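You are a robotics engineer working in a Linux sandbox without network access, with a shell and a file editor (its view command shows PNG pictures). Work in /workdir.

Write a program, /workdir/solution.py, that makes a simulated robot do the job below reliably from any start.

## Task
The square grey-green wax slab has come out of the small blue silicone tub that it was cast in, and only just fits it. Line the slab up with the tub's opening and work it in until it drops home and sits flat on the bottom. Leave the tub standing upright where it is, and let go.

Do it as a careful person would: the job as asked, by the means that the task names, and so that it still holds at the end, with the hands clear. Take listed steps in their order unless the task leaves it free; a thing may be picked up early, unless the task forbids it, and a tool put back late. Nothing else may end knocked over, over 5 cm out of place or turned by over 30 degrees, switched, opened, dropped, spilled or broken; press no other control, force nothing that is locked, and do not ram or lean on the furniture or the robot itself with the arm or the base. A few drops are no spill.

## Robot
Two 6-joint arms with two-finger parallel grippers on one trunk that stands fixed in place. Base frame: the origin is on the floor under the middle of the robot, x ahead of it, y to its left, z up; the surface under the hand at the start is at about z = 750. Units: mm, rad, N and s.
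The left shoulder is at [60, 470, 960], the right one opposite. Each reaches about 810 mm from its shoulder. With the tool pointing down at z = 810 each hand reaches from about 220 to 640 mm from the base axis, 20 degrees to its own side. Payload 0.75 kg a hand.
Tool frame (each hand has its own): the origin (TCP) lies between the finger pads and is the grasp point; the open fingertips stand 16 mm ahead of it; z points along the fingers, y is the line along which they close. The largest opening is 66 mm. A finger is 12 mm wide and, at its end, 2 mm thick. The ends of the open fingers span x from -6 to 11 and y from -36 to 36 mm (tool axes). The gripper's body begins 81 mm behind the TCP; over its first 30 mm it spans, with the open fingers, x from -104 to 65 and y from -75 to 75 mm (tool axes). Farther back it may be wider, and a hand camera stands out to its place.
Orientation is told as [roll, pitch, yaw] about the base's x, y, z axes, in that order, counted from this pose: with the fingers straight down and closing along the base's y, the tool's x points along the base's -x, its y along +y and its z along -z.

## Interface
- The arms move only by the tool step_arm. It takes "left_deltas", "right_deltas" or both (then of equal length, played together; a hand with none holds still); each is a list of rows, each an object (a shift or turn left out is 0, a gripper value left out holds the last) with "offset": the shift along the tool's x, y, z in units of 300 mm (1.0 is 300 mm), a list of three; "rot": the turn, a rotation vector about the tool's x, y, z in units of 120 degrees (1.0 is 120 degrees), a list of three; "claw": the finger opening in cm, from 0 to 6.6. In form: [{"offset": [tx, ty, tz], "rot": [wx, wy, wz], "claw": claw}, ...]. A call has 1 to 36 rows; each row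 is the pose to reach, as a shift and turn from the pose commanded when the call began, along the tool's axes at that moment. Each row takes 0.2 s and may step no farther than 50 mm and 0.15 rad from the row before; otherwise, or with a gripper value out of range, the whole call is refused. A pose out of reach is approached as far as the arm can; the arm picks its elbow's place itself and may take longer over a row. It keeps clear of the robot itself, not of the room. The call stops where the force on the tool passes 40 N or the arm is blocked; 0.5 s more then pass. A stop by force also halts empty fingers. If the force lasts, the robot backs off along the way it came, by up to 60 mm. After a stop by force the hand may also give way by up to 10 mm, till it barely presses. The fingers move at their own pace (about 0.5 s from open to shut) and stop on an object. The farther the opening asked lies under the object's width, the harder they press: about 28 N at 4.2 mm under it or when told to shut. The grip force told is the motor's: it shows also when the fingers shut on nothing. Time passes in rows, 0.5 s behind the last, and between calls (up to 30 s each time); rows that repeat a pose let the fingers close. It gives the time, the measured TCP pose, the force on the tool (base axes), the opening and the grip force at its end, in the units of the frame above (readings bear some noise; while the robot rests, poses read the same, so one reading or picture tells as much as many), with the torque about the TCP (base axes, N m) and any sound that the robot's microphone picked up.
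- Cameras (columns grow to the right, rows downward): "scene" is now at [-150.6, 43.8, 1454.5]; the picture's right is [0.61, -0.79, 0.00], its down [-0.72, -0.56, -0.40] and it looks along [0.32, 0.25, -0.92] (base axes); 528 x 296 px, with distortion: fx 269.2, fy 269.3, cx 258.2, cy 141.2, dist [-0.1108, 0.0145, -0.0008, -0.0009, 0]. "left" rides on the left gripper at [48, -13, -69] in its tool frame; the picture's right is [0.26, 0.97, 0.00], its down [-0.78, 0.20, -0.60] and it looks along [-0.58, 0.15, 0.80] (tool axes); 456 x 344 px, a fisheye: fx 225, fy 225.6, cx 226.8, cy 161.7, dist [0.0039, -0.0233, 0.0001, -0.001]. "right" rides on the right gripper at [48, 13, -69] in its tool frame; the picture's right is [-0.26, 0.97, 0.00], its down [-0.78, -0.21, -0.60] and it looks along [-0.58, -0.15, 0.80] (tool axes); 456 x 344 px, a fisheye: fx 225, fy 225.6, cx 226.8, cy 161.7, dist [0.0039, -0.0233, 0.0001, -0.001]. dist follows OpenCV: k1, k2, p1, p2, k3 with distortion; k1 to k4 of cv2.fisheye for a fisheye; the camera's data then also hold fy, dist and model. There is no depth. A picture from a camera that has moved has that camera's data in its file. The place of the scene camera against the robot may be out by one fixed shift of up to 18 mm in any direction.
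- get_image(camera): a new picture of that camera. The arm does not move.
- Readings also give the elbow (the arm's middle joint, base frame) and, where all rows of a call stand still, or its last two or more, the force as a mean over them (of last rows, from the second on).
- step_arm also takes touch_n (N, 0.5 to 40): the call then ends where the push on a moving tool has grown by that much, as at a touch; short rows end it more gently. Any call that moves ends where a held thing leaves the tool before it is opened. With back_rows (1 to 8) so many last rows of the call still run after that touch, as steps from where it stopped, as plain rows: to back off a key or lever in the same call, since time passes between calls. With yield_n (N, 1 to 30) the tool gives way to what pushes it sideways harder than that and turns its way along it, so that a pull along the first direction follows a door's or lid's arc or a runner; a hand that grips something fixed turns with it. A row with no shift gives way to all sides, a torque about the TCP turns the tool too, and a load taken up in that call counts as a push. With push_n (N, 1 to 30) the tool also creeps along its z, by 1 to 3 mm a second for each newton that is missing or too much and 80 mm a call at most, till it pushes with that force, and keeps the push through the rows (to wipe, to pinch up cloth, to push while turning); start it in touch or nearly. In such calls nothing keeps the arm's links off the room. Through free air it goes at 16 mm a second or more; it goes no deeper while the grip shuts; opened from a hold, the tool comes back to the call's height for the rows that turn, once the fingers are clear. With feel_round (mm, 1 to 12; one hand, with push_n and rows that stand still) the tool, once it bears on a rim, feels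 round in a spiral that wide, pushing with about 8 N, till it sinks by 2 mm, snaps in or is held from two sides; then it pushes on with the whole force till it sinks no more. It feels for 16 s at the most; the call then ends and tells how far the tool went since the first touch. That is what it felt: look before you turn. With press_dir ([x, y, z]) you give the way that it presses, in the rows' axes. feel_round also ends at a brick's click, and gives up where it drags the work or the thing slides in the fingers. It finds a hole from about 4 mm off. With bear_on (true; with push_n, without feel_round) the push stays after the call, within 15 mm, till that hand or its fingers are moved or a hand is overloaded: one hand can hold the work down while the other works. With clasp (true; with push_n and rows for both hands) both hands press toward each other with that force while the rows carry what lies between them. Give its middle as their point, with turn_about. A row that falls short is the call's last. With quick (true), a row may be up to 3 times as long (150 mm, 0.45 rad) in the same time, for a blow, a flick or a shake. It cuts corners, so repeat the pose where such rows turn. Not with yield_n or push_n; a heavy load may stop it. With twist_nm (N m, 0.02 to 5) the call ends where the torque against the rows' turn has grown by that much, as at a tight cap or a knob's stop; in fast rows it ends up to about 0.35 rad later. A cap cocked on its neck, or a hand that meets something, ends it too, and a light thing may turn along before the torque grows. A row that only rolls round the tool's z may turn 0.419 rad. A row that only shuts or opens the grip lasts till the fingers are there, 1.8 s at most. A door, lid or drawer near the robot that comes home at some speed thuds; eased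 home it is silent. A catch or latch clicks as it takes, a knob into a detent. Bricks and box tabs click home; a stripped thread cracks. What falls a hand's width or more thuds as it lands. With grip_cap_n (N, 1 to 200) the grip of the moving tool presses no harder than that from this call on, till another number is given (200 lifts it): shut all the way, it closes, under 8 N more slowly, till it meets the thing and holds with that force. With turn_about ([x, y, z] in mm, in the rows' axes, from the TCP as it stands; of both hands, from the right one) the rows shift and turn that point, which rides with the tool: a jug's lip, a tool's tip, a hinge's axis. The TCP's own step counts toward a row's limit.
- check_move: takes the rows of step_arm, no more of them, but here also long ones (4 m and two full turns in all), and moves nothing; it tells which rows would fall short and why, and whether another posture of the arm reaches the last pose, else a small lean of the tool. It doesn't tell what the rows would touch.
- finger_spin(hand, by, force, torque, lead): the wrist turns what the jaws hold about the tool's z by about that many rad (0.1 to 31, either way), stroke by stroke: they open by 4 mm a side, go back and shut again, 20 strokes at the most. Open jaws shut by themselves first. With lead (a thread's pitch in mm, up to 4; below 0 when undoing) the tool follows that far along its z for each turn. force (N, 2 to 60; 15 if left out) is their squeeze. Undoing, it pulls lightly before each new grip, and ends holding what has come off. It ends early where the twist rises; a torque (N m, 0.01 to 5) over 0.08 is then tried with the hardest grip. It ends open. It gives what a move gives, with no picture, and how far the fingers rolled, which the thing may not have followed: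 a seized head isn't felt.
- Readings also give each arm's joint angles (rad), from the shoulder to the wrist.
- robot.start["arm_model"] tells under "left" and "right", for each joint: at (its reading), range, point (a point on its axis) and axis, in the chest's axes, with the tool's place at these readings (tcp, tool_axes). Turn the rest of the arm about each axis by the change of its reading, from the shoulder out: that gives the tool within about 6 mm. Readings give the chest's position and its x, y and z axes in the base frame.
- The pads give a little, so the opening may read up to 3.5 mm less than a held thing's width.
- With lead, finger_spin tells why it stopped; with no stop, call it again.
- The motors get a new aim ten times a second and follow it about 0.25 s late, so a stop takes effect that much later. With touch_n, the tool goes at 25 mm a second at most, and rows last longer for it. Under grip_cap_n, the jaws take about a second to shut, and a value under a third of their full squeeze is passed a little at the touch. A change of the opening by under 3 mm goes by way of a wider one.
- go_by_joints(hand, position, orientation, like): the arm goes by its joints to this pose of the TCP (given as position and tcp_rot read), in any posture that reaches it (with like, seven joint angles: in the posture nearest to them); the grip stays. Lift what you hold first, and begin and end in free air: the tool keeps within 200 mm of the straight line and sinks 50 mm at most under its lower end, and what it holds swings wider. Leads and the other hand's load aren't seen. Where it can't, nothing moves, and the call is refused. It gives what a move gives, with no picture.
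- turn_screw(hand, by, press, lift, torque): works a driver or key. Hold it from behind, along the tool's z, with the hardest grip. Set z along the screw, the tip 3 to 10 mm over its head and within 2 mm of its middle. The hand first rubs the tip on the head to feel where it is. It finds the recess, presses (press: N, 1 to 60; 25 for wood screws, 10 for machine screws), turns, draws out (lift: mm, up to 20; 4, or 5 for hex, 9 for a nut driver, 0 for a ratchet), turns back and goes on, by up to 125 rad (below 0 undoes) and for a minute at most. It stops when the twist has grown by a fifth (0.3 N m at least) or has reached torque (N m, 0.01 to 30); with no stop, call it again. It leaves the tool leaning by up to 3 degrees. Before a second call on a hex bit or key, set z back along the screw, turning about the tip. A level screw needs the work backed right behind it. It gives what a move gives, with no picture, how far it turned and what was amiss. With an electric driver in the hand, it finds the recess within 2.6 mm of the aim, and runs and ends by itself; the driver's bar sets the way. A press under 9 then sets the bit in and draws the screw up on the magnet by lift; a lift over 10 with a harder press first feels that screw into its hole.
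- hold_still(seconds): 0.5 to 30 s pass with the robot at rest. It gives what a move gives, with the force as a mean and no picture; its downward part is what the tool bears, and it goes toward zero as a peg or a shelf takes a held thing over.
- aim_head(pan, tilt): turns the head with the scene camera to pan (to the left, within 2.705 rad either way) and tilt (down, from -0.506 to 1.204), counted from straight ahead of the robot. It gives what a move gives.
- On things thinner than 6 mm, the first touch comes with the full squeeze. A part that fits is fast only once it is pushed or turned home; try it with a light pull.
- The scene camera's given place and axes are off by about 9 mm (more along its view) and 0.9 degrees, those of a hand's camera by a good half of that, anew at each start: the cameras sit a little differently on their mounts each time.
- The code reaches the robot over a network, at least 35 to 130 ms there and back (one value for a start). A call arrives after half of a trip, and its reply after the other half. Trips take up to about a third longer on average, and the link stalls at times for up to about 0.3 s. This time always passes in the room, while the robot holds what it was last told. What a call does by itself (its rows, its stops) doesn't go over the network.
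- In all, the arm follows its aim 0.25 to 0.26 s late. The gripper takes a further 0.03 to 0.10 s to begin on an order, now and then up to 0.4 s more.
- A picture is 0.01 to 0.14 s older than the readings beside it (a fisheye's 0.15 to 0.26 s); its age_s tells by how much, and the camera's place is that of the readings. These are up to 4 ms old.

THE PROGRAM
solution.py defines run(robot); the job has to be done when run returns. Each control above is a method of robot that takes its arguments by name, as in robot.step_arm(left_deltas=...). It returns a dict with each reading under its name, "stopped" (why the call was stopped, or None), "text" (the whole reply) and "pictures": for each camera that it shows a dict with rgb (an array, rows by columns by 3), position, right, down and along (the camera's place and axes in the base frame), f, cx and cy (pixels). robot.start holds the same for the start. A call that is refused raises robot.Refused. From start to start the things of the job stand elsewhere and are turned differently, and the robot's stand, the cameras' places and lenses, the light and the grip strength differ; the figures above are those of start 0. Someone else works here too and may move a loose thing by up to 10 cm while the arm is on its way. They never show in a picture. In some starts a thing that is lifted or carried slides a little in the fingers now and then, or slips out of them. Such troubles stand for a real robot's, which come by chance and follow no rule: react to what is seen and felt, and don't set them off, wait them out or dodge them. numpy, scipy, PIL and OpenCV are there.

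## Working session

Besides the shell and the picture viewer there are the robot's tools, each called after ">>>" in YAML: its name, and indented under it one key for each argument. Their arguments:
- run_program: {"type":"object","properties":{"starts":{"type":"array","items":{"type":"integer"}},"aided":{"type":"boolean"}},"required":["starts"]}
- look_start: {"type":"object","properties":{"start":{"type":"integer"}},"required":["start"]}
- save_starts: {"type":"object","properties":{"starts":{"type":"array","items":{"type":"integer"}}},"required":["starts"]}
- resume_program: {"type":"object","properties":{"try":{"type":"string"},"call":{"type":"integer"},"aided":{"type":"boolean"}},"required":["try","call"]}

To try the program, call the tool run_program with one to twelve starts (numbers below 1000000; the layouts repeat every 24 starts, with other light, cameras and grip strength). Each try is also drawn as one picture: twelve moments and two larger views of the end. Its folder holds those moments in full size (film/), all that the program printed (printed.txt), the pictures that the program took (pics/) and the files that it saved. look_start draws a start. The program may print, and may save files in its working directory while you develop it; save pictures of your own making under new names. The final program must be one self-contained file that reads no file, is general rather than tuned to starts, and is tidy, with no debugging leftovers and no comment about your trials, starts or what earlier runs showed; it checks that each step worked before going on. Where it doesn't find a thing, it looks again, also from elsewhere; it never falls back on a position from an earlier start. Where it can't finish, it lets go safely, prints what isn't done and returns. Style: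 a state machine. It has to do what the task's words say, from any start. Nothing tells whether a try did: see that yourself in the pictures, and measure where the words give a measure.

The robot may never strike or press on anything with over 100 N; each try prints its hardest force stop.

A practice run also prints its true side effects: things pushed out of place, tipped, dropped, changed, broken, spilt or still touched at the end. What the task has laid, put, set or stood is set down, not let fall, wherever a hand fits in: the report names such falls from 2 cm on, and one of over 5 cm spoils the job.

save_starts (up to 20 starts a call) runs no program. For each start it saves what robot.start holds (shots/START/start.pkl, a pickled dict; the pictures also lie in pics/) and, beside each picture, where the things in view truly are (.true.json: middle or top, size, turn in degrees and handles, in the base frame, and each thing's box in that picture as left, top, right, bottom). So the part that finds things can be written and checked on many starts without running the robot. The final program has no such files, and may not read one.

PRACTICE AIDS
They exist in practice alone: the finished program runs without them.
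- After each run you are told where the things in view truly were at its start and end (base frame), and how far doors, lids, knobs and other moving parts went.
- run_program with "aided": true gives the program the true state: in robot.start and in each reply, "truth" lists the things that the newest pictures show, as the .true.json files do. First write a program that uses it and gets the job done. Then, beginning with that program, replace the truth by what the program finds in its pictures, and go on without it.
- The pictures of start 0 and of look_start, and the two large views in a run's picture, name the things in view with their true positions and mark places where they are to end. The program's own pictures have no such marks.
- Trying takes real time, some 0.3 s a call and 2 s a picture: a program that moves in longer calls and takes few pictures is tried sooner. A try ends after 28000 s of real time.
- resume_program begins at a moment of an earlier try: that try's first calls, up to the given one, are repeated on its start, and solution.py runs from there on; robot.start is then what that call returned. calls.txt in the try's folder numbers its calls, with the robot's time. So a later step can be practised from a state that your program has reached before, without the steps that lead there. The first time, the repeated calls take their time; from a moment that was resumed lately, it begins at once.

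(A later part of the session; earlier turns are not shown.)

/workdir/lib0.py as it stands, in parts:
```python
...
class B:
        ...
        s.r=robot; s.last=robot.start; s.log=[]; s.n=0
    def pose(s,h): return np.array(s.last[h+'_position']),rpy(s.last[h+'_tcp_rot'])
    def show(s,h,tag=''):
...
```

View /workdir/z.png

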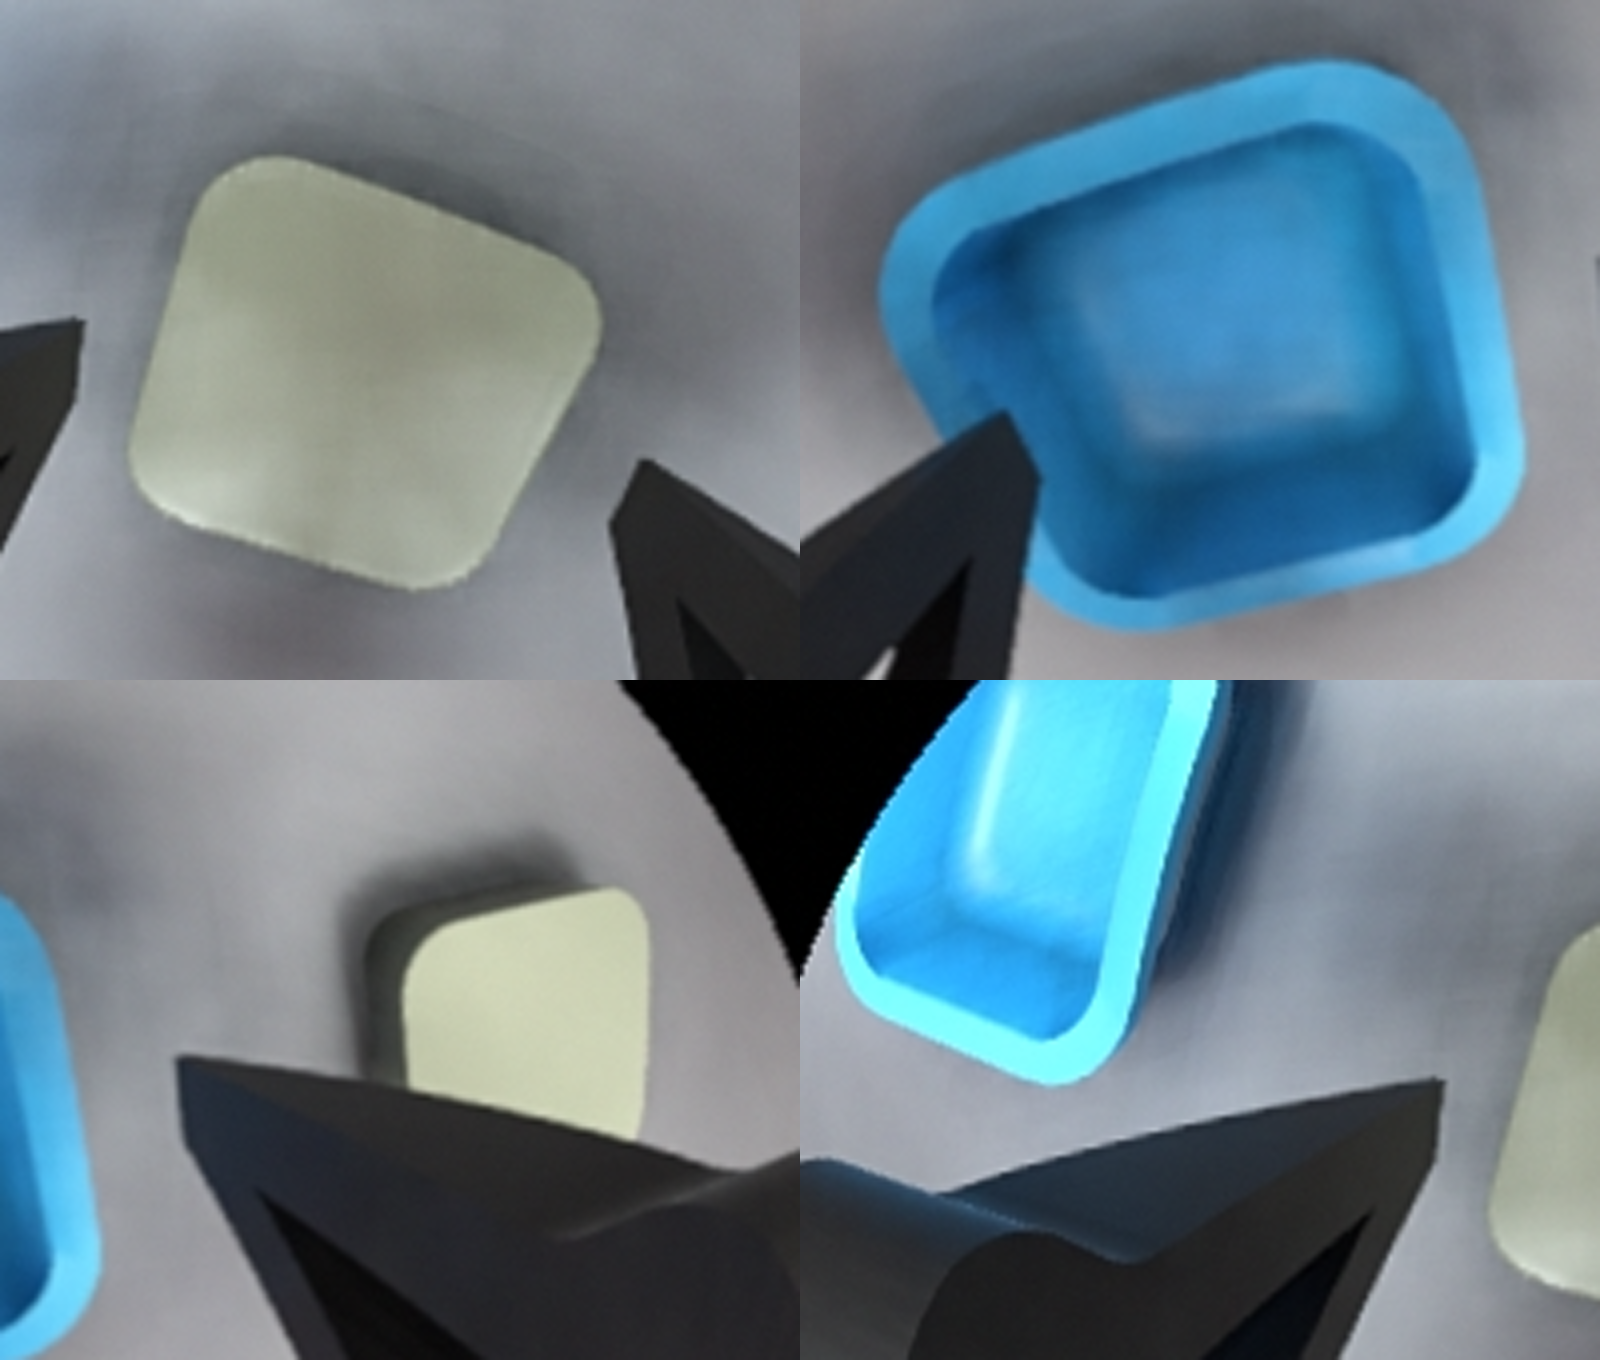

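```bash
cd /workdir; cat > z.py <<'E'
import pickle,json,numpy as np,cv2
from scipy.optimize import least_squares
for s in range(24):
    d=pickle.load(open(f'shots/{s}/start.pkl','rb'))
    o=[]
    for h in['left','right']:
        p=d['pictures'][h]; g=p['rgb'].max(2).astype(float)
        pts=[]
        for y in range(2,110,2):
            row=g[y]; 
            i=np.argmax(row>40)
            if i>3 and row[i+3]>80 : pts.append((i,y))
            i=np.argmax(row[::-1]>40)
            if i>3 and row[::-1][i+3]>80: pts.append((455-i,y))
        pts=np.array(pts,float)
        r=least_squares(lambda x:np.hypot(pts[:,0]-x[0],pts[:,1]-x[1])-x[2],[227,162,240],loss='cauchy',f_scale=.5)
        o.append((np.round(r.x,1),len(pts),p['f'],p['cx'],p['cy'],p['dist'][1]))
    p=d['pictures']['scene']
    print(s,*o,p['f'],p['cx'])
E
python3 z.py
```

```text
0 (array([226.8, 161.9, 243.3]), 61, 225.0, 226.8, 161.7, np.float64(-0.0233)) (array([227.3, 161.9, 243.8]), 37, 225.0, 226.8, 161.7, np.float64(-0.0233)) 269.2 258.2
1 (array([238.8, 168.7, 258.4]), 31, 225.0, 226.8, 161.7, np.float64(-0.0233)) (array([227.2, 161.5, 244. ]), 41, 225.0, 226.8, 161.7, np.float64(-0.0233)) 235.2 258.2
2 (array([226.7, 163. , 244.8]), 64, 225.0, 226.8, 161.7, np.float64(-0.0233)) (array([227. , 161.2, 243.7]), 65, 225.0, 226.8, 161.7, np.float64(-0.0233)) 244.2 258.2
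3 (array([289.3, 205.3, 320.2]), 31, 225.0, 226.8, 161.7, np.float64(-0.0233)) (array([226.9, 161.4, 243. ]), 65, 225.0, 226.8, 161.7, np.float64(-0.0233)) 254.4 258.2
4 (array([226.7, 161.5, 244.5]), 58, 225.0, 226.8, 161.7, np.float64(-0.0233)) (array([227. , 159.8, 243.4]), 37, 225.0, 226.8, 161.7, np.float64(-0.0233)) 297.6 258.2
5 (array([226.9, 162. , 244.2]), 64, 225.0, 226.8, 161.7, np.float64(-0.0233)) (array([240.2, 153.7, 228.6]), 33, 225.0, 226.8, 161.7, np.float64(-0.0233)) 253.0 258.2
6 (array([221.2, 158.2, 237.4]), 31, 225.0, 226.8, 161.7, np.float64(-0.0233)) (array([227.2, 163.1, 244.5]), 56, 225.0, 226.8, 161.7, np.float64(-0.0233)) 235.9 258.2
7 (array([226.4, 162.2, 244.6]), 56, 225.0, 226.8, 161.7, np.float64(-0.0233)) (array([226.9, 162.2, 244.2]), 46, 225.0, 226.8, 161.7, np.float64(-0.0233)) 268.8 258.2
8 (array([226.4, 161.6, 243.6]), 58, 225.0, 226.8, 161.7, np.float64(-0.0233)) (array([226.9, 161.3, 243. ]), 42, 225.0, 226.8, 161.7, np.float64(-0.0233)) 275.1 258.2
9 (array([226.7, 158.6, 242.5]), 53, 225.0, 226.8, 161.7, np.float64(-0.0233)) (array([227.1, 160.2, 242.6]), 66, 225.0, 226.8, 161.7, np.float64(-0.0233)) 245.5 258.2
10 (array([226.4, 159.4, 242.6]), 31, 225.0, 226.8, 161.7, np.float64(-0.0233)) (array([227.1, 160. , 243.4]), 58, 225.0, 226.8, 161.7, np.float64(-0.0233)) 268.2 258.2
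11 (array([226.6, 161.9, 243.9]), 50, 225.0, 226.8, 161.7, np.float64(-0.0233)) (array([232.6, 159.2, 237.8]), 33, 225.0, 226.8, 161.7, np.float64(-0.0233)) 272.7 258.2
12 (array([226.5, 161.8, 243.7]), 46, 225.0, 226.8, 161.7, np.float64(-0.0233)) (array([226.9, 162.1, 244.2]), 41, 225.0, 226.8, 161.7, np.float64(-0.0233)) 252.7 258.2
13 (array([226.8, 162.2, 244.2]), 64, 225.0, 226.8, 161.7, np.float64(-0.0233)) (array([226.9, 161.9, 244.1]), 64, 225.0, 226.8, 161.7, np.float64(-0.0233)) 233.8 258.2
14 (array([226.6, 160.3, 243. ]), 40, 225.0, 226.8, 161.7, np.float64(-0.0233)) (array([226.9, 162. , 244.2]), 62, 225.0, 226.8, 161.7, np.float64(-0.0233)) 240.8 258.2
15 (array([226.5, 162.5, 244.1]), 62, 225.0, 226.8, 161.7, np.float64(-0.0233)) (array([227.4, 161.8, 243.7]), 35, 225.0, 226.8, 161.7, np.float64(-0.0233)) 292.3 258.2
16 (array([226.3, 161.6, 243.4]), 32, 225.0, 226.8, 161.7, np.float64(-0.0233)) (array([266.3, 139.2, 198.8]), 29, 225.0, 226.8, 161.7, np.float64(-0.0233)) 240.1 258.2
17 (array([226.5, 161.5, 244.3]), 54, 225.0, 226.8, 161.7, np.float64(-0.0233)) (array([230.6, 157.6, 239.2]), 32, 225.0, 226.8, 161.7, np.float64(-0.0233)) 300.2 258.2
18 (array([226.7, 161.3, 243.7]), 58, 225.0, 226.8, 161.7, np.float64(-0.0233)) (array([226.9, 161.3, 243. ]), 50, 225.0, 226.8, 161.7, np.float64(-0.0233)) 252.3 258.2
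19 (array([226.4, 161. , 242.4]), 32, 225.0, 226.8, 161.7, np.float64(-0.0233)) (array([226.8, 160.2, 243.7]), 43, 225.0, 226.8, 161.7, np.float64(-0.0233)) 293.0 258.2
20 (array([226.6, 160.3, 243.3]), 63, 225.0, 226.8, 161.7, np.float64(-0.0233)) (array([227.4, 161.8, 243.7]), 39, 225.0, 226.8, 161.7, np.float64(-0.0233)) 262.2 258.2
21 (array([226.6, 161. , 244.3]), 62, 225.0, 226.8, 161.7, np.float64(-0.0233)) (array([226.8, 159.4, 242.4]), 48, 225.0, 226.8, 161.7, np.float64(-0.0233)) 283.7 258.2
22 (array([226.5, 159.9, 242.6]), 50, 225.0, 226.8, 161.7, np.float64(-0.0233)) (array([227.3, 162.2, 243.9]), 43, 225.0, 226.8, 161.7, np.float64(-0.0233)) 258.9 258.2
23 (array([226.5, 162.9, 244.4]), 63, 225.0, 226.8, 161.7, np.float64(-0.0233)) (array([226.9, 161.8, 244. ]), 65, 225.0, 226.8, 161.7, np.float64(-0.0233)) 243.4 258.2
```

```bash
cd /workdir; cat > vis0.py <<'E'
import numpy as np, cv2
from scipy.spatial.transform import Rotation as Rot
from scipy.optimize import least_squares
from scipy.ndimage import map_coordinates, gaussian_filter1d
def project(p,X):
    X=np.atleast_2d(X); k=p['dist']
    if p['model']=='fisheye':
        r=np.hypot(X[:,0],X[:,1])+1e-9; t=np.arctan2(r,X[:,2]); t2=t*t
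        s=t*(1+t2*(k[0]+t2*(k[1]+t2*(k[2]+t2*k[3]))))/r
        return np.c_[p['f']*s*X[:,0]+p['cx'],p['fy']*s*X[:,1]+p['cy']]
    K=np.array([[p['f'],0,p['cx']],[0,p['fy'],p['cy']],[0,0,1]])
    return cv2.projectPoints(X.reshape(-1,1,3),np.zeros(3),np.zeros(3),K,np.array(k))[0].reshape(-1,2)
def rays(p,uv):
    K=np.array([[p['f'],0,p['cx']],[0,p['fy'],p['cy']],[0,0,1]]); uv=np.asarray(uv,float).reshape(-1,1,2)
    n=(cv2.fisheye.undistortPoints(uv,K,np.array(p['dist'])) if p['model']=='fisheye' else cv2.undistortPoints(uv,K,np.array(p['dist']))).reshape(-1,2)
    return np.c_[n,np.ones(len(n))]
def campose(p):
    R=np.c_[p['right'],p['down'],p['along']]; u,_,v=np.linalg.svd(R); return u@v,np.array(p['position'],float)
def outline(a,r,ns=14,nc=6):
    P=[];N=[]
    for q in range(4):
        c,s=np.cos(q*np.pi/2),np.sin(q*np.pi/2); M=np.array([[c,-s],[s,c]])
        for t in (np.arange(ns)+.5)/ns*2-1: P.append(M@[a,t*(a-r)]); N.append(M@[1,0])
        for t in (np.arange(nc)+.5)/nc*np.pi/2:
            n=np.array([np.cos(t),np.sin(t)]); P.append(M@(np.array([a-r,a-r])+r*n)); N.append(M@n)
    return np.c_[P,np.zeros(len(P))],np.c_[N,np.zeros(len(P))]
def sdf(xy,a,r):
    q=np.abs(xy)-(a-r); return np.linalg.norm(np.maximum(q,0),axis=1)+np.minimum(q.max(1),0)-r
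def edges(p,R,t,P,N,w,vec):
    """R,t object->camera"""
    uv=project(p,P@R.T+t); T=np.c_[-N[:,1],N[:,0],N[:,2]]
    tg=project(p,(P+.2*T)@R.T+t)-uv; nn=project(p,(P+.2*N)@R.T+t)-uv
    tg/=np.linalg.norm(tg,axis=1)[:,None]; n=np.c_[tg[:,1],-tg[:,0]]; n*=np.sign((n*nn).sum(1))[:,None]
    s=np.arange(-w-3,w+3.01,.25); im=p['rgb'].astype(np.float32)
    prof=0
    for o in(-1,0,1):
        q=uv[:,None]+s[None,:,None]*n[:,None]+o*tg[:,None]
        prof=prof+np.stack([map_coordinates(im[...,c],[q[...,1],q[...,0]],order=1,mode='nearest') for c in range(3)],-1)/3
    D=-gaussian_filter1d(prof,3,axis=1,order=1)*4
    sc=vec(D,prof); sc2=sc.copy(); sc2[:,:12]=-9;sc2[:,-12:]=-9
    i=sc2.argmax(1); k=np.arange(len(i)); a,b,c=sc[k,i-1],sc[k,i],sc[k,i+1]
    off=s[i]+.25*np.clip(.5*(a-c)/(a-2*b+c-1e-9),-1,1)
    e=uv+off[:,None]*n
    dark=np.minimum(prof[k,i-10].max(1),prof[k,i+10].max(1))
    ok=(e[:,0]>3)&(e[:,0]<im.shape[1]-4)&(e[:,1]>3)&(e[:,1]<im.shape[0]-4)&(b>1.5)&(np.hypot(e[:,0]-p['cx'],e[:,1]-p['cy'])<238)
    return e,n,ok,dark,b
def Rz(a): return Rot.from_euler('z',a).as_matrix()
E
cat > geo.py <<'E'
import pickle,json
from vis0 import *
def masks(p):
    im=cv2.GaussianBlur(p['rgb'],(0,0),1).astype(float); g=im.reshape(-1,3); 
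    R,G,B=im[...,0],im[...,1],im[...,2]
    return (B-R>60)&(G-R>35), None
def inside(p,R,t,a):
    uv=project(p,t)[0]; return 10<uv[0]<446 and 10<uv[1]<300
vb=lambda D,pr:(D[...,2]-D[...,0])
vi=lambda D,pr:-(D[...,1]+D[...,0])*.5
vs=lambda D,pr:np.linalg.norm(D,axis=2)*.3+(D[...,1]-D[...,2])
def tubinit(p):
    m,_=masks(p); cs,_=cv2.findContours(m.astype(np.uint8),0,1); c=max(cs,key=cv2.contourArea)[:,0]
    Rc,tc=campose(p); d=rays(p,c)@Rc.T; X=tc+d*((778-tc[2])/d[:,2])[:,None]
    (x,y),(w,h),a=cv2.minAreaRect(X[:,:2].astype(np.float32))
    return Rc.T@Rz(np.radians(a)),Rc.T@(np.array([x,y,778])-tc)*66/((w+h)/2)
L=pickle.load(open('runs/003_start15/log.pkl','rb'))
for i in (4,5,6):
    p=L[i][2]['pictures'][L[i][1]]; R,t=tubinit(p); sh=np.array([14,27,9.])
    for w in(5,3,2,2):
        e1,_,o1,d1,_=edges(p,R,t,*outline(33,sh[0]),w,vb); e2,_,o2,d2,_=edges(p,R,t,*outline(sh[1],sh[2]),w,vi)
        r1=rays(p,e1[o1]);r2=rays(p,e2[o2])
        def back(x,r):
            R_=R@Rot.from_rotvec(x[:3]).as_matrix();t_=t+x[3:6]; n=R_[:,2]; return ((r*((t_@n)/(r@n))[:,None]-t_)@R_)[:,:2]
        f=lambda x:np.r_[sdf(back(x,r1),33,x[6]),sdf(back(x,r2),x[7],x[8])]
        s=least_squares(f,np.r_[np.zeros(6),sh],loss='cauchy',f_scale=.2); R=R@Rot.from_rotvec(s.x[:3]).as_matrix();t=t+s.x[3:6];sh=s.x[6:]
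    Rc,tc=campose(p); print(i,sh.round(2),np.median(abs(s.fun)).round(3),(Rc@t+tc).round(1),Rot.from_matrix(Rc@R).as_euler('xyz',True).round(1))
    im=cv2.resize(p['rgb'],None,fx=4,fy=4,interpolation=cv2.INTER_CUBIC)
    for q in np.r_[e1[o1],e2[o2]]: cv2.circle(im,tuple(((q+.5)*4).astype(int)),1,(255,0,0),-1)
cv2.imwrite('z.png',im[:800,400:1400,::-1])
# slab with shape free, scale fixed by half=28
for i in range(4):
    p=L[i][2]['pictures']['left']; Rc,tc=campose(p)
    im=cv2.GaussianBlur(p['rgb'],(0,0),1).astype(float); m=(im[...,1]-im[...,2]>8)&(im[...,1]>im[...,0])
    cs,_=cv2.findContours(m.astype(np.uint8),0,1); c=max(cs,key=cv2.contourArea)[:,0]
    d=rays(p,c)@Rc.T; X=tc+d*((769-tc[2])/d[:,2])[:,None]
    (x,y),(w,h),a=cv2.minAreaRect(X[:,:2].astype(np.float32)); print('slab',w,h)
    R,t=Rc.T@Rz(np.radians(a)),Rc.T@(np.array([x,y,769])-tc)*52/((w+h)/2); sh=np.array([9.])
    for w in(5,3,2,2):
        e1,_,o1,d1,_=edges(p,R,t,*outline(26,sh[0]),w,vs); r1=rays(p,e1[o1])
        f=lambda x:sdf(back(x,r1),26,x[6])
        s=least_squares(f,np.r_[np.zeros(6),sh],loss='cauchy',f_scale=.2); R=R@Rot.from_rotvec(s.x[:3]).as_matrix();t=t+s.x[3:6];sh=s.x[6:]
    print(i,sh.round(2),np.median(abs(s.fun)).round(3),(Rc@t+tc).round(1),Rot.from_matrix(Rc@R).as_euler('xyz',True).round(1),tc)
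E
python3 geo.py
```

```text
4 [16.49 26.93 11.08] 0.04 [354.7  58.5 786.3] [-1.  -1.1 87.6]
5 [16.61 26.84 11.27] 0.069 [346.9  40.2 798.5] [-1.9  3.8  3.7]
6 [16.61 26.9  10.96] 0.073 [351.7  45.5 793. ] [-2.1  3.6  3.5]
slab 53.16315841674805 52.94242477416992
0 [10.69] 0.045 [365.8 177.3 772.9] [ 0.6 -1.   4.3] [321.2 151.3 950.7]
slab 52.163246154785156 52.03260040283203
1 [10.73] 0.042 [363.6 176.6 768.7] [ 1.1 -0.8  3.9] [317.2 155.3 895.7]
slab 52.129478454589844 52.18217468261719
2 [10.68] 0.044 [363.5 175.5 769. ] [ 0.7 -0.9  3.8] [318.7 154.4 872. ]
slab 54.45817184448242 54.28108596801758
3 [10.6] 0.032 [368.9 170.6 773.7] [ 0.8 -1.2  4. ] [327.6 117.5 915. ]
```

```bash
cd /workdir; cat > z.py <<'E'
import pickle,json
from vis0 import *
for cam in['scene','left','right']:
  for s in range(24):
    d=pickle.load(open(f'shots/{s}/start.pkl','rb')); p=d['pictures'][cam]
    T={t['name']:t for t in json.load(open(f'shots/{s}/pics/000_{cam}.true.json'))['things']}
    o=[]
    for n in('grey-green wax slab','blue silicone tub'):
        t=T.get(n)
        if not t or 'box' not in t: continue
        b=t['box'];cx=(b[0]+b[2])//2;cy=(b[1]+b[3])//2;w=(b[2]-b[0])
        if cy<8 or cx<8 or cx>p['rgb'].shape[1]-8: continue
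        im=p['rgb'].astype(float)+1
        c=np.median(im[cy-3:cy+4,cx-3:cx+4].reshape(-1,3),0)
        yy,xx=np.mgrid[:im.shape[0],:im.shape[1]]; rr=np.hypot(xx-cx,yy-cy); m=(rr>w*.6)&(rr<w*.9)
        g=np.median(im[m],0); l=np.log(c/g)
        Rc,tc=campose(p); dd=rays(p,[[cx,cy]])[0]@Rc.T; X=tc+dd*((t['centre'][2]-tc[2])/dd[2])
        o.append(f"{n[-4:]} {c.astype(int)} {g.astype(int)} GB {l[1]-l[2]:.2f} GR {l[1]-l[0]:.2f} G {l[1]:.2f} e{(X-t['centre'])[:2].round()}")
    if o: print(cam,s,*o)
E
python3 z.py
```

```text
scene 0 slab [201 216 195] [159 167 174] GB 0.14 GR 0.02 G 0.26 e[8. 0.]  tub [ 87 180 236] [144 152 161] GB -0.21 GR 0.67 G 0.17 e[15.  4.]
scene 1 slab [184 183 156] [164 161 159] GB 0.15 GR 0.01 G 0.13 e[12. -2.]  tub [122 211 239] [173 172 173] GB -0.12 GR 0.55 G 0.20 e[20. -9.]
scene 2 slab [235 227 189] [199 187 183] GB 0.16 GR 0.03 G 0.19 e[2. 7.]  tub [134 232 256] [195 184 182] GB -0.11 GR 0.61 G 0.23 e[3. 4.]
scene 3 slab [181 190 170] [149 152 158] GB 0.15 GR 0.03 G 0.22 e[25.  4.]  tub [ 91 181 235] [142 148 156] GB -0.21 GR 0.65 G 0.20 e[24. -8.]
scene 4 slab [196 205 191] [160 163 177] GB 0.15 GR 0.03 G 0.23 e[-3.  4.]  tub [132 208 253] [153 157 171] GB -0.11 GR 0.43 G 0.28 e[0. 5.]
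scene 5 slab [216 223 189] [183 182 180] GB 0.15 GR 0.04 G 0.20 e[26. 20.]  tub [137 226 256] [171 171 171] GB -0.12 GR 0.50 G 0.28 e[28.  9.]
scene 6 slab [198 205 172] [161 162 161] GB 0.17 GR 0.03 G 0.24 e[31.  1.]  tub [ 99 200 243] [161 163 163] GB -0.19 GR 0.69 G 0.20 e[31. -5.]
scene 7 slab [178 184 163] [147 149 153] GB 0.15 GR 0.02 G 0.21 e[48.  3.]  tub [ 95 184 234] [149 151 157] GB -0.20 GR 0.65 G 0.20 e[51. -9.]
scene 8 slab [167 165 143] [132 127 128] GB 0.15 GR 0.03 G 0.26 e[-1. -1.]  tub [ 92 182 228] [155 152 155] GB -0.21 GR 0.70 G 0.18 e[ 4. -5.]
scene 9 slab [189 196 177] [155 156 165] GB 0.16 GR 0.03 G 0.23 e[ 8. -7.]  tub [113 207 256] [163 167 178] GB -0.15 GR 0.58 G 0.21 e[13. -6.]
scene 10 slab [173 165 141] [145 137 135] GB 0.14 GR 0.01 G 0.19 e[25. -8.]  tub [ 83 181 230] [164 152 156] GB -0.21 GR 0.86 G 0.17 e[ 33. -16.]
scene 11 slab [210 215 190] [175 176 180] GB 0.15 GR 0.02 G 0.20 e[15.  2.]  tub [100 196 242] [162 163 168] GB -0.18 GR 0.67 G 0.18 e[25. -2.]
scene 12 slab [189 191 170] [142 140 144] GB 0.14 GR 0.02 G 0.31 e[8. 7.]  tub [125 216 256] [170 170 177] GB -0.13 GR 0.55 G 0.24 e[10.  5.]
scene 13 slab [215 211 174] [164 158 152] GB 0.15 GR 0.02 G 0.29 e[23. -1.]  tub [105 206 238] [163 158 153] GB -0.18 GR 0.71 G 0.27 e[25. -5.]
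scene 14 slab [197 200 174] [161 160 165] GB 0.17 GR 0.02 G 0.22 e[11. -3.]  tub [105 206 254] [172 172 177] GB -0.18 GR 0.67 G 0.18 e[14. -1.]
scene 15 slab [187 200 180] [153 160 168] GB 0.15 GR 0.02 G 0.22 e[19. 12.]  tub [109 196 252] [151 158 167] GB -0.20 GR 0.54 G 0.22 e[23. 13.]
scene 16 slab [190 189 157] [156 153 149] GB 0.16 GR 0.01 G 0.21 e[ 8. -9.]  tub [104 195 238] [162 160 156] GB -0.22 GR 0.64 G 0.20 e[  7. -10.]
scene 17 slab [162 178 163] [127 137 146] GB 0.15 GR 0.02 G 0.26 e[10.  9.]  tub [ 68 164 224] [125 135 148] GB -0.22 GR 0.80 G 0.19 e[10.  4.]
scene 18 slab [233 240 210] [195 197 202] GB 0.16 GR 0.02 G 0.20 e[ 30. -13.]  tub [124 232 256] [187 191 197] GB -0.07 GR 0.61 G 0.19 e[ 34. -18.]
scene 19 slab [222 211 168] [183 169 157] GB 0.15 GR 0.03 G 0.22 e[-5. -4.]  tub [105 187 219] [171 158 149] GB -0.22 GR 0.66 G 0.17 e[ 9. -5.]
scene 20 slab [199 197 169] [157 151 150] GB 0.15 GR 0.03 G 0.27 e[27. -6.]  tub [ 83 182 226] [173 168 169] GB -0.21 GR 0.81 G 0.08 e[ 33. -19.]
scene 21 slab [191 202 173] [155 160 161] GB 0.16 GR 0.02 G 0.23 e[ 7. -2.]  tub [ 93 187 233] [157 163 166] GB -0.20 GR 0.66 G 0.14 e[ 9. -3.]
scene 22 slab [192 199 173] [156 158 160] GB 0.15 GR 0.02 G 0.23 e[22. 11.]  tub [ 84 190 243] [149 151 156] GB -0.21 GR 0.80 G 0.23 e[26. -0.]
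scene 23 slab [169 168 143] [143 138 138] GB 0.16 GR 0.03 G 0.20 e[37. 11.]  tub [ 74 160 204] [139 134 136] GB -0.23 GR 0.81 G 0.18 e[30. -5.]
left 0  tub [1 2 5] [136 135 141] GB -0.87 GR 0.70 G -4.21 e[  3. -25.]
left 1 slab [256 255 226] [217 208 203] GB 0.10 GR 0.04 G 0.20 e[10. -0.]  tub [160 255 256] [215 208 206] GB -0.01 GR 0.50 G 0.20 e[ 7. -1.]
left 3 slab [233 248 244] [182 192 210] GB 0.11 GR 0.01 G 0.26 e[ 7. 20.]  tub [111 218 256] [160 168 187] GB -0.05 GR 0.63 G 0.26 e[ 2. 16.]
left 5 slab [230 237 207] [203 201 201] GB 0.14 GR 0.04 G 0.16 e[-6. 12.]
left 6 slab [219 227 203] [179 182 186] GB 0.13 GR 0.02 G 0.22 e[ 3. -8.]  tub [127 221 255] [172 176 181] GB -0.12 GR 0.53 G 0.23 e[ 6. -9.]
left 7 slab [256 256 243] [198 193 199] GB 0.08 GR 0.03 G 0.28 e[-24.  -8.]  tub [114 225 256] [181 175 183] GB -0.08 GR 0.71 G 0.25 e[-19. -21.]
left 8  tub [126 229 255] [204 192 191] GB -0.11 GR 0.66 G 0.18 e[-39.  45.]
left 9 slab [181 187 176] [141 142 151] GB 0.12 GR 0.03 G 0.28 e[ -2. -13.]
left 10 slab [158 158 136] [144 140 137] GB 0.13 GR 0.03 G 0.12 e[-8. -2.]  tub [ 69 168 213] [140 137 138] GB -0.23 GR 0.91 G 0.20 e[-11.  -6.]
left 11 slab [223 228 205] [190 190 192] GB 0.12 GR 0.02 G 0.18 e[28.  6.]  tub [ 99 204 240] [169 169 172] GB -0.14 GR 0.72 G 0.19 e[29. 15.]
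left 13  tub [143 227 239] [196 188 185] GB -0.07 GR 0.50 G 0.19 e[-13.   2.]
left 14 slab [217 229 208] [180 184 193] GB 0.14 GR 0.03 G 0.22 e[1. 2.]  tub [149 236 256] [185 189 199] GB -0.03 GR 0.44 G 0.22 e[ 4. -0.]
left 16 slab [186 189 158] [156 154 153] GB 0.17 GR 0.03 G 0.20 e[ 4. 12.]
left 17 slab [180 191 173] [133 138 145] GB 0.15 GR 0.02 G 0.33 e[17.  2.]  tub [ 79 186 250] [140 147 159] GB -0.22 GR 0.81 G 0.24 e[ 30. -32.]
left 18 slab [220 217 183] [187 180 177] GB 0.15 GR 0.02 G 0.19 e[-16. -16.]  tub [105 214 256] [173 167 165] GB -0.19 GR 0.75 G 0.25 e[ -1. -16.]
left 19 slab [221 216 188] [162 153 146] GB 0.09 GR 0.03 G 0.34 e[-12.  25.]  tub [ 90 164 201] [150 142 137] GB -0.24 GR 0.65 G 0.14 e[-14.  25.]
left 20 slab [231 232 208] [180 176 176] GB 0.11 GR 0.03 G 0.28 e[-0. -2.]  tub [103 222 256] [197 192 194] GB -0.13 GR 0.79 G 0.15 e[-21.  -2.]
left 21 slab [211 219 197] [173 176 181] GB 0.13 GR 0.02 G 0.22 e[-15.   6.]
left 22 slab [252 256 241] [202 204 206] GB 0.07 GR 0.01 G 0.23 e[-17. -12.]  tub [117 232 256] [175 175 181] GB -0.06 GR 0.68 G 0.28 e[-12. -17.]
left 23 slab [207 206 187] [173 168 176] GB 0.14 GR 0.02 G 0.20 e[14. 21.]  tub [ 91 195 256] [164 159 168] GB -0.22 GR 0.79 G 0.20 e[14. 20.]
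right 0 slab [210 219 192] [182 182 188] GB 0.16 GR 0.04 G 0.19 e[-10.  -0.]  tub [125 207 256] [155 157 164] GB -0.17 GR 0.49 G 0.28 e[8. 5.]
right 1 slab [215 215 181] [202 198 195] GB 0.16 GR 0.02 G 0.08 e[ 15. -10.]  tub [204 256 256] [222 220 218] GB -0.01 GR 0.24 G 0.15 e[13. -5.]
right 2 slab [256 256 235] [235 228 225] GB 0.07 GR 0.03 G 0.12 e[ -7. -25.]  tub [213 256 256] [242 237 237] GB 0.00 GR 0.20 G 0.08 e[ 14. -14.]
right 3 slab [211 221 195] [183 185 192] GB 0.16 GR 0.04 G 0.18 e[-6. -6.]
right 5 slab [236 220 175] [204 183 170] GB 0.16 GR 0.04 G 0.18 e[-4. -1.]
right 6 slab [193 201 173] [164 166 168] GB 0.16 GR 0.03 G 0.19 e[-8. -4.]  tub [155 228 254] [172 176 179] GB -0.09 GR 0.36 G 0.26 e[-4.  0.]
right 7 slab [184 177 151] [158 147 148] GB 0.17 GR 0.03 G 0.19 e[14. 11.]  tub [139 199 226] [171 161 163] GB -0.11 GR 0.42 G 0.21 e[ 5. 10.]
right 8 slab [244 248 216] [212 208 210] GB 0.15 GR 0.04 G 0.18 e[-19.  30.]  tub [201 256 256] [226 226 230] GB 0.02 GR 0.24 G 0.12 e[-14.  18.]
right 9 slab [204 210 190] [173 171 183] GB 0.17 GR 0.04 G 0.21 e[ 4. -5.]
right 10  tub [125 201 255] [156 161 170] GB -0.18 GR 0.44 G 0.22 e[ 7. 13.]
right 11 slab [208 210 178] [178 174 172] GB 0.15 GR 0.03 G 0.19 e[-1. -6.]  tub [163 226 247] [181 179 179] GB -0.09 GR 0.34 G 0.23 e[7. 3.]
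right 13 slab [235 225 188] [194 187 181] GB 0.15 GR -0.01 G 0.18 e[-10. -25.]  tub [180 241 244] [203 190 181] GB -0.06 GR 0.36 G 0.24 e[-13. -21.]
right 14 slab [186 187 161] [151 153 157] GB 0.18 GR -0.01 G 0.20 e[32. 32.]  tub [111 199 241] [176 172 172] GB -0.19 GR 0.61 G 0.15 e[21. 31.]
right 15 slab [185 190 164] [154 155 158] GB 0.17 GR 0.02 G 0.20 e[-18. -19.]  tub [143 205 228] [156 157 160] GB -0.09 GR 0.35 G 0.27 e[-16. -14.]
right 16 slab [199 206 176] [161 166 168] GB 0.17 GR 0.00 G 0.22 e[-14. -29.]  tub [146 229 256] [177 181 182] GB -0.11 GR 0.43 G 0.24 e[  1. -14.]
right 17  tub [ 94 189 256] [135 152 172] GB -0.18 GR 0.58 G 0.22 e[  4. -15.]
right 18 slab [208 217 193] [179 184 193] GB 0.16 GR 0.01 G 0.16 e[-0. 28.]  tub [166 240 256] [185 189 198] GB -0.02 GR 0.35 G 0.24 e[ 4. 27.]
right 19 slab [202 207 171] [171 169 164] GB 0.16 GR 0.04 G 0.20 e[-17.  -1.]  tub [133 209 247] [167 165 163] GB -0.18 GR 0.46 G 0.24 e[-19.  -6.]
right 20 slab [243 255 214] [203 207 203] GB 0.16 GR 0.03 G 0.21 e[-14. -22.]  tub [143 256 256] [214 219 218] GB -0.00 GR 0.56 G 0.16 e[ -5. -15.]
right 21 slab [183 186 161] [146 143 146] GB 0.16 GR 0.03 G 0.26 e[-1.  3.]  tub [140 201 225] [159 158 162] GB -0.09 GR 0.37 G 0.24 e[-7.  4.]
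right 22 slab [241 250 216] [208 210 210] GB 0.15 GR 0.03 G 0.17 e[-9. -8.]  tub [186 256 256] [204 210 213] GB 0.01 GR 0.29 G 0.20 e[6. 3.]
right 23 slab [185 192 169] [160 160 168] GB 0.18 GR 0.04 G 0.18 e[-34. -11.]  tub [139 217 256] [164 166 175] GB -0.11 GR 0.43 G 0.27 e[0. 1.]
```

```bash
cd /workdir; cat > geo2.py <<'E'
import pickle,json
from vis0 import *
vb=lambda D,pr:(D[...,2]-D[...,0])
vi=lambda D,pr:-(D[...,1]+D[...,0])*.5
vs=lambda D,pr:np.abs(D[...,1])*.3+(D[...,1]-D[...,2])
def back(R,t,r):
    n=R[:,2]; return ((r*((t@n)/(r@n))[:,None]-t)@R)[:,:2]
def fit(p,R,t,a,r,v,ws=(8,5,3,2)):
    for w in ws:
        e,_,ok,dk,_=edges(p,R,t,*outline(a,r),w,v); ok&=dk>70; rr=rays(p,e[ok])
        f=lambda x:np.r_[sdf(back(R@Rot.from_rotvec(x[:3]).as_matrix(),t+x[3:],rr),a,r),x[:2]*10]
        s=least_squares(f,np.zeros(6),loss='soft_l1' if w>4 else 'cauchy',f_scale=.4); R=R@Rot.from_rotvec(s.x[:3]).as_matrix();t=t+s.x[3:]
    return R,t,rr,np.median(abs(s.fun))
for cam in['left','right']:
  for s in range(24):
    d=pickle.load(open(f'shots/{s}/start.pkl','rb')); p=d['pictures'][cam]
    T={t['name']:t for t in json.load(open(f'shots/{s}/pics/000_{cam}.true.json'))['things']}
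    Rc,tc=campose(p); O=[]
    for n,z,a,r,v in(('grey-green wax slab',769,26.3,10.8,vs),('blue silicone tub',778,33,16.6,vb)):
        t=T.get(n)
        if not t or 'box' not in t: continue
        b=t['box'];cx=(b[0]+b[2])/2;cy=(b[1]+b[3])/2
        if b[1]<-10 or np.hypot(cx-227,cy-162)>215: continue
        dd=rays(p,[[cx,cy]])[0]@Rc.T; X=tc+dd*((z-8-tc[2])/dd[2]); X[2]=z
        try: R,t_,rr,res=fit(p,Rc.T@Rz(np.radians(t['yaw'])),Rc.T@(X-tc),a,r,v)
        except Exception as e: continue
        if res<.25 and len(rr)>60: O.append((rr,np.r_[t['centre'][:2],z],t['yaw'],R,t_))
    if len(O)<2: continue
    R0=O[1][3]@Rz(-np.radians(O[1][2])); t0=O[1][4]-R0@O[1][1]
    def f(x):
        R=R0@Rot.from_rotvec(x[:3]).as_matrix(); t=O[1][4]+x[3:6]
        return np.r_[sdf(back(R@Rz(np.radians(O[0][2])+x[8]),t+R@(O[0][1]-O[1][1]),O[0][0]),x[6],x[6]*.41),sdf(back(R@Rz(np.radians(O[1][2])+x[9]),t,O[1][0]),x[7],x[7]*.503)]
    r=least_squares(f,np.r_[np.zeros(6),26,33,0,0],loss='cauchy',f_scale=.2)
    R=R0@Rot.from_rotvec(r.x[:3]).as_matrix(); t=O[1][4]+r.x[3:6]
    print(cam,s,(2*r.x[6:8]).round(2),np.degrees(r.x[8:]).round(1),np.median(abs(r.fun)).round(2),'cam err',(O[1][1]-R.T@t-tc).round(1),Rot.from_matrix(R.T@Rc.T).as_rotvec(True).round(1))
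E
python3 geo2.py
```

```text
left 1 [61.88 67.72] [-1.  -3.2] 0.2 cam err [-59.  -10.    5.2] [ 2.1 -8.7  0.2]
left 6 [59.65 69.02] [36.8 -0.6] 0.76 cam err [ 20.9  47.9 -50.4] [-9.1  0.6 -3.5]
left 11 [56.71 76.25] [-0.3 -0.7] 0.1 cam err [ 0.9  1.2 20.3] [-0.8  5.1 -2.1]
left 14 [55.25 65.59] [1.9 3.8] 0.16 cam err [ 85.6 -33.7  33.7] [ 5.8 14.5 -0.8]
left 19 [55.45 74.17] [-0.1  0.4] 0.1 cam err [ -4.  -16.6   0.3] [-0.9 -2.8 -0.1]
left 23 [95.77 61.33] [-107.9    3.5] 0.57 cam err [  9.4 -69.5 -34.6] [0.5 3.2 1.1]
right 1 [55.44 61.53] [-0.4  0.5] 0.12 cam err [-2.9  0.3 -1.4] [1.4 1.1 1.7]
right 15 [48.14 60.  ] [-2.1 -1.6] 0.15 cam err [ 26.9  -8.  -66.8] [10.2  1.1 -0.5]
right 19 [55.59 75.06] [2.43e+03 4.00e-01] 0.16 cam err [ 2.5 15.2 -1.6] [-1.6 -3.5  1. ]
right 20 [56.94 60.71] [1.6 0.3] 0.11 cam err [-9.3  5.1 -4.9] [ 1.6 -3.3 -0.3]
```

```bash
cd /workdir; cat > lib1.py <<'E'
import numpy as np, cv2, pickle, time
from scipy.spatial.transform import Rotation as Rot
DOWN=np.diag([-1.,1,-1])
def rpy(r): return Rot.from_euler('xyz',r).as_matrix()@DOWN
class B:
    def __init__(s,robot):
        s.r=robot; s.last=robot.start; s.log=[]; s.cmd={h:s.pose(h) for h in('left','right')}
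    def pose(s,h): return np.array(s.last[h+'_position']),rpy(s.last[h+'_tcp_rot'])
    def go(s,h,P,R2,claw=None,step=25,hold=0,**k):
        p,R=s.cmd[h]; d=R.T@(np.array(P,float)-p); w=Rot.from_matrix(R.T@R2).as_rotvec()
        n=int(max(1,np.ceil(np.linalg.norm(d)/step),np.ceil(np.linalg.norm(w)/.12)))
        rows=[dict(offset=list(d*min(1,i/n)/300),rot=list(w*min(1,i/n)/np.radians(120))) for i in range(1,n+1+hold)]
        if claw is not None:
            for r in rows: r['claw']=claw
        s.last=s.r.step_arm(**{h+'_deltas':rows},**k); s.cmd[h]=(np.array(P,float),R2)
        s.log.append(('go',h,s.cmd[h],dict(s.last))); return s.last
    def pic(s,c,tag=''):
        o=s.r.get_image(camera=c); s.log.append(('pic',c,o,dict(s.last),tag)); return o
    def save(s): pickle.dump((dict(s.r.start),s.log),open('log.pkl','wb'))
def truth(o,n):
    T=o['truth']; T=T['things'] if isinstance(T,dict) else T
    return [t for t in T if t['name']==n][0]
E
cat lib1.py > solution.py; cat >> solution.py <<'E'
def run(robot):
    b=B(robot); rng=np.random.default_rng(1)
    sl=truth(robot.start,'grey-green wax slab'); tb=truth(robot.start,'blue silicone tub')
    b.go('right',[300,-330,950],rpy([0,0,0]))
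    for h,t in(('left',sl),('right',tb)):
        c=np.array(t['centre']); yaw=0
        b.go(h,[c[0],c[1],900],rpy([0,0,yaw]),hold=2); b.pic(h)
        P=np.array([c[0],c[1],850.]); w=np.zeros(3)
        for i in range(36):
            sc=[25,6,2][i%3]
            P=np.array([c[0]-10,c[1],855.])+rng.uniform(-1,1,3)*[25,25,12] if sc==25 else P+rng.uniform(-1,1,3)*sc
            w=rng.uniform(-1,1,3)*[.06,.06,.4] if sc==25 else w+rng.uniform(-1,1,3)*sc*.003
            b.go(h,P,rpy(w),hold=2,step=15)
            if i%3!=1: b.pic(h)
            if i==20:
                for k in range(3): b.go(h,P,rpy(w),hold=5)
        for g in(5.5,4.5,3,0,6.6):
            b.go(h,P,rpy(w),claw=g,hold=4); b.pic(h,'claw')
        b.go(h,[c[0],c[1],900],rpy([0,0,0]))
        b.go(h,[320,(300 if h=='left' else -300),940],rpy([0,0,0]))
    b.save()
E
```

```text
(no output)
```

>>> run_program:
  starts: [16,13]
  aided: true

```text
start 16: the program ran to its end; ended at 155 s after 155 calls; force stops 0; side effects: none; picture: runs/004_start16/film.png
truly, at the start (base frame, mm): grey-green wax slab middle [384.0, 86.0, 759.0], turned 110.0 degrees; blue tub top [285.0, 22.0, 754.0], turned 43.0 degrees; round candle glass middle [560.0, 310.0, 773.0], turned -90.0 degrees; blue silicone tub middle [285.0, 22.0, 764.0], turned 43.0 degrees; tabbed wick middle [600.0, 365.0, 785.0], turned -90.0 degrees; brown mailer box middle [552.0, 450.0, 763.0], turned -88.0 degrees; kitchen scale middle [625.0, 175.0, 759.0], turned -90.0 degrees; tabbed wick middle [632.0, 377.0, 785.0], turned -90.0 degrees; round candle glass middle [650.0, 315.0, 773.0], turned -90.0 degrees; seven-cup succulent mould middle [561.0, -13.0, 836.0], turned -80.0 degrees; tabbed wick middle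 [664.0, 389.0, 785.0], turned -90.0 degrees; rubber stamp middle [660.0, 450.0, 789.0], turned -85.0 degrees; tool case lid middle [623.0, -25.0, 815.0], turned to -0.0 degrees (shut 0.0, open 100.0); order card middle [728.0, 316.0, 751.0], its own corners [[701.0, 356.0, 750.0], [701.0, 276.0, 750.0], [756.0, 276.0, 750.0], [756.0, 356.0, 750.0]], 100% lying open; cedar oil bottle middle [810.0, 210.0, 1018.0], turned -170.0 degrees; white tool case middle [623.0, -25.0, 778.0], turned -90.0 degrees
truly, at the end (base frame, mm): grey-green wax slab middle [384.0, 86.0, 759.0], turned 110.0 degrees; blue tub top [285.0, 22.0, 754.0], turned 43.0 degrees; round candle glass middle [560.0, 310.0, 773.0], turned -90.0 degrees; brown mailer box middle [552.0, 450.0, 763.0], turned -88.0 degrees; flat daisy mould middle [573.0, -411.0, 755.0], turned -77.0 degrees; blue silicone tub middle [285.0, 22.0, 764.0], turned 43.0 degrees; kitchen scale tare button middle [539.0, 120.0, 769.0], slid to -0.0 (shut 0.0, open 2.0); pink heart mould middle [584.0, -191.0, 756.0], turned -87.0 degrees; small flower mould middle [534.0, -483.0, 756.0], turned -65.0 degrees; tabbed wick middle [632.0, 377.0, 785.0], turned -90.0 degrees; cactus mould middle [538.0, -538.0, 769.0], turned -90.0 degrees; round candle glass middle [650.0, 315.0, 773.0], turned -90.0 degrees; rose-shaped wax succulent middle [651.0, -318.0, 759.0], turned -90.0 degrees; kitchen scale middle [625.0, 175.0, 759.0], turned -90.0 degrees; lime wax heart middle [676.0, -283.0, 810.0], turned 159.0 degrees; pointed wax succulent middle [652.0, -349.0, 758.0], turned -90.0 degrees
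truly, parts that move: tool case lid turns from 0 (shut) to 100 (open) degrees: -0 at the start, -0 to -0 on the way, -0 at the end; kitchen scale tare button slides from 0 (shut) to 2 (open) mm: -0 at the start, -0 to -0 on the way, -0 at the end

start 13: the program ran to its end; ended at 154 s after 155 calls; force stops 0; side effects: none; picture: runs/004_start13/film.png
truly, at the start (base frame, mm): grey-green wax slab middle [337.0, 2.0, 759.0], turned -100.0 degrees; blue tub top [427.0, -49.0, 754.0], turned -119.0 degrees; blue silicone tub middle [427.0, -49.0, 764.0], turned -119.0 degrees; kitchen scale tare button middle [539.0, 120.0, 769.0], slid to -0.0 (shut 0.0, open 2.0); seven-cup succulent mould middle [561.0, -13.0, 836.0], turned -80.0 degrees; pink heart mould middle [584.0, -191.0, 756.0], turned -87.0 degrees; round candle glass middle [560.0, 310.0, 773.0], turned -90.0 degrees; kitchen scale middle [625.0, 175.0, 759.0], turned -90.0 degrees; tool case lid middle [623.0, -25.0, 815.0], turned to -0.0 degrees (shut 0.0, open 100.0); lime wax heart middle [676.0, -283.0, 810.0], turned 159.0 degrees; white tool case middle [623.0, -25.0, 778.0], turned -90.0 degrees; flat daisy mould middle [573.0, -411.0, 755.0], turned -77.0 degrees; round candle glass middle [650.0, 315.0, 773.0], turned -90.0 degrees; ochre wax heart middle [666.0, -252.0, 754.0], turned 110.0 degrees; green wax cactus middle [678.0, -195.0, 764.0], turned -82.0 degrees; rose-shaped wax succulent middle [651.0, -318.0, 759.0], turned -90.0 degrees
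truly, at the end (base frame, mm): grey-green wax slab middle [337.0, 2.0, 759.0], turned -100.0 degrees; blue tub top [427.0, -49.0, 754.0], turned -119.0 degrees; round candle glass middle [560.0, 310.0, 773.0], turned -90.0 degrees; blue silicone tub middle [427.0, -49.0, 764.0], turned -119.0 degrees; brown mailer box middle [552.0, 450.0, 763.0], turned -88.0 degrees; kitchen scale tare button middle [539.0, 120.0, 769.0], slid to -0.0 (shut 0.0, open 2.0); flat daisy mould middle [573.0, -411.0, 755.0], turned -77.0 degrees; pink heart mould middle [584.0, -191.0, 756.0], turned -87.0 degrees; small flower mould middle [534.0, -483.0, 756.0], turned -65.0 degrees; cactus mould middle [538.0, -538.0, 769.0], turned -90.0 degrees; round candle glass middle [650.0, 315.0, 773.0], turned -90.0 degrees; kitchen scale middle [625.0, 175.0, 759.0], turned -90.0 degrees; rose-shaped wax succulent middle [651.0, -318.0, 759.0], turned -90.0 degrees; lime wax heart middle [676.0, -283.0, 810.0], turned 159.0 degrees; seven-cup succulent mould middle [561.0, -13.0, 836.0], turned -80.0 degrees; pointed wax succulent middle [652.0, -349.0, 758.0], turned -90.0 degrees
truly, parts that move: kitchen scale tare button slides from 0 (shut) to 2 (open) mm: -0 at the start, -0 to -0 on the way, -0 at the end; tool case lid turns from 0 (shut) to 100 (open) degrees: -0 at the start, -0 to -0 on the way, -0 at the end
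```

```bash
cd /workdir; cat > kin.py <<'E'
import numpy as np
from scipy.spatial.transform import Rotation as Rot
J=[0,1,3,4,5,6]
class Kin:
    def __init__(s,m,chest):
        s.at=np.array(m['at'])[J]; s.pt=np.array(m['point'])[J]+chest; s.ax=np.array(m['axis'])[J]; s.ax/=np.linalg.norm(s.ax,axis=1)[:,None]
        s.p=np.array(m['tcp'])+chest; u,_,v=np.linalg.svd(np.array(m['tool_axes']).T); s.R=u@v
    def fk(s,q,jac=False):
        R=np.eye(3);t=np.zeros(3);A=[];P=[]
        for a,p,d in zip(s.ax,s.pt,q-s.at):
            A.append(R@a);P.append(R@p+t); M=Rot.from_rotvec(a*d).as_matrix(); t=t+R@(p-M@p); R=R@M
        p=R@s.p+t
        if jac: return p,R@s.R,np.r_[np.cross(A,p-np.array(P)).T,np.array(A).T]
        return p,R@s.R
    def ik(s,P,Rr,q):
        q=q.copy()
        for i in range(30):
            p,R,Jm=s.fk(q,True); e=np.r_[P-p,Rot.from_matrix(Rr@R.T).as_rotvec()]; q+=np.clip(np.linalg.solve(Jm,e),-.3,.3)
        return q
E
cat > an.py <<'E'
import pickle,sys
from kin import *
import matplotlib; matplotlib.use('Agg'); import matplotlib.pyplot as plt
fig,ax=plt.subplots(4,6,figsize=(18,11)); row=0
for run in('004_start16','004_start13'):
    st,L=pickle.load(open(f'runs/{run}/log.pkl','rb'))
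    for h in('left','right'):
        K=Kin(st['arm_model'][h],np.array([0,0,960.])); D=[];prev=None;E=[];F=[]
        for l in L:
            if l[0]=='go' and l[1]==h:
                q=np.array(l[3][h+'_joint angles'])[J]; qc=K.ik(*l[2],q)
                F.append(K.fk(q)[0]-l[3][h+'_position']); E.append(l[3][h+'_position']-l[2][0])
                if prev is not None: D.append((qc-prev,q-qc,q-prev))
                prev=q
        D=np.array(D)*1000
        print(run,h,'fk',np.mean(F,0).round(1),np.std(F,0).round(1),'err',np.mean(E,0).round(1),np.std(E,0).round(1))
        for j in range(6): ax[row,j].plot(np.clip(D[:,0,j],-60,60),D[:,1,j],'.'); ax[row,j].grid(); ax[row,j].set_title(f'{h} j{j}')
        row+=1
plt.tight_layout();plt.savefig('z.png',dpi=90)
E
python3 an.py
```

```text
Traceback (most recent call last):
  File "/workdir/an.py", line 3, in <module>
    import matplotlib; matplotlib.use('Agg'); import matplotlib.pyplot as plt
    ^^^^^^^^^^^^^^^^^
ModuleNotFoundError: No module named 'matplotlib'
```

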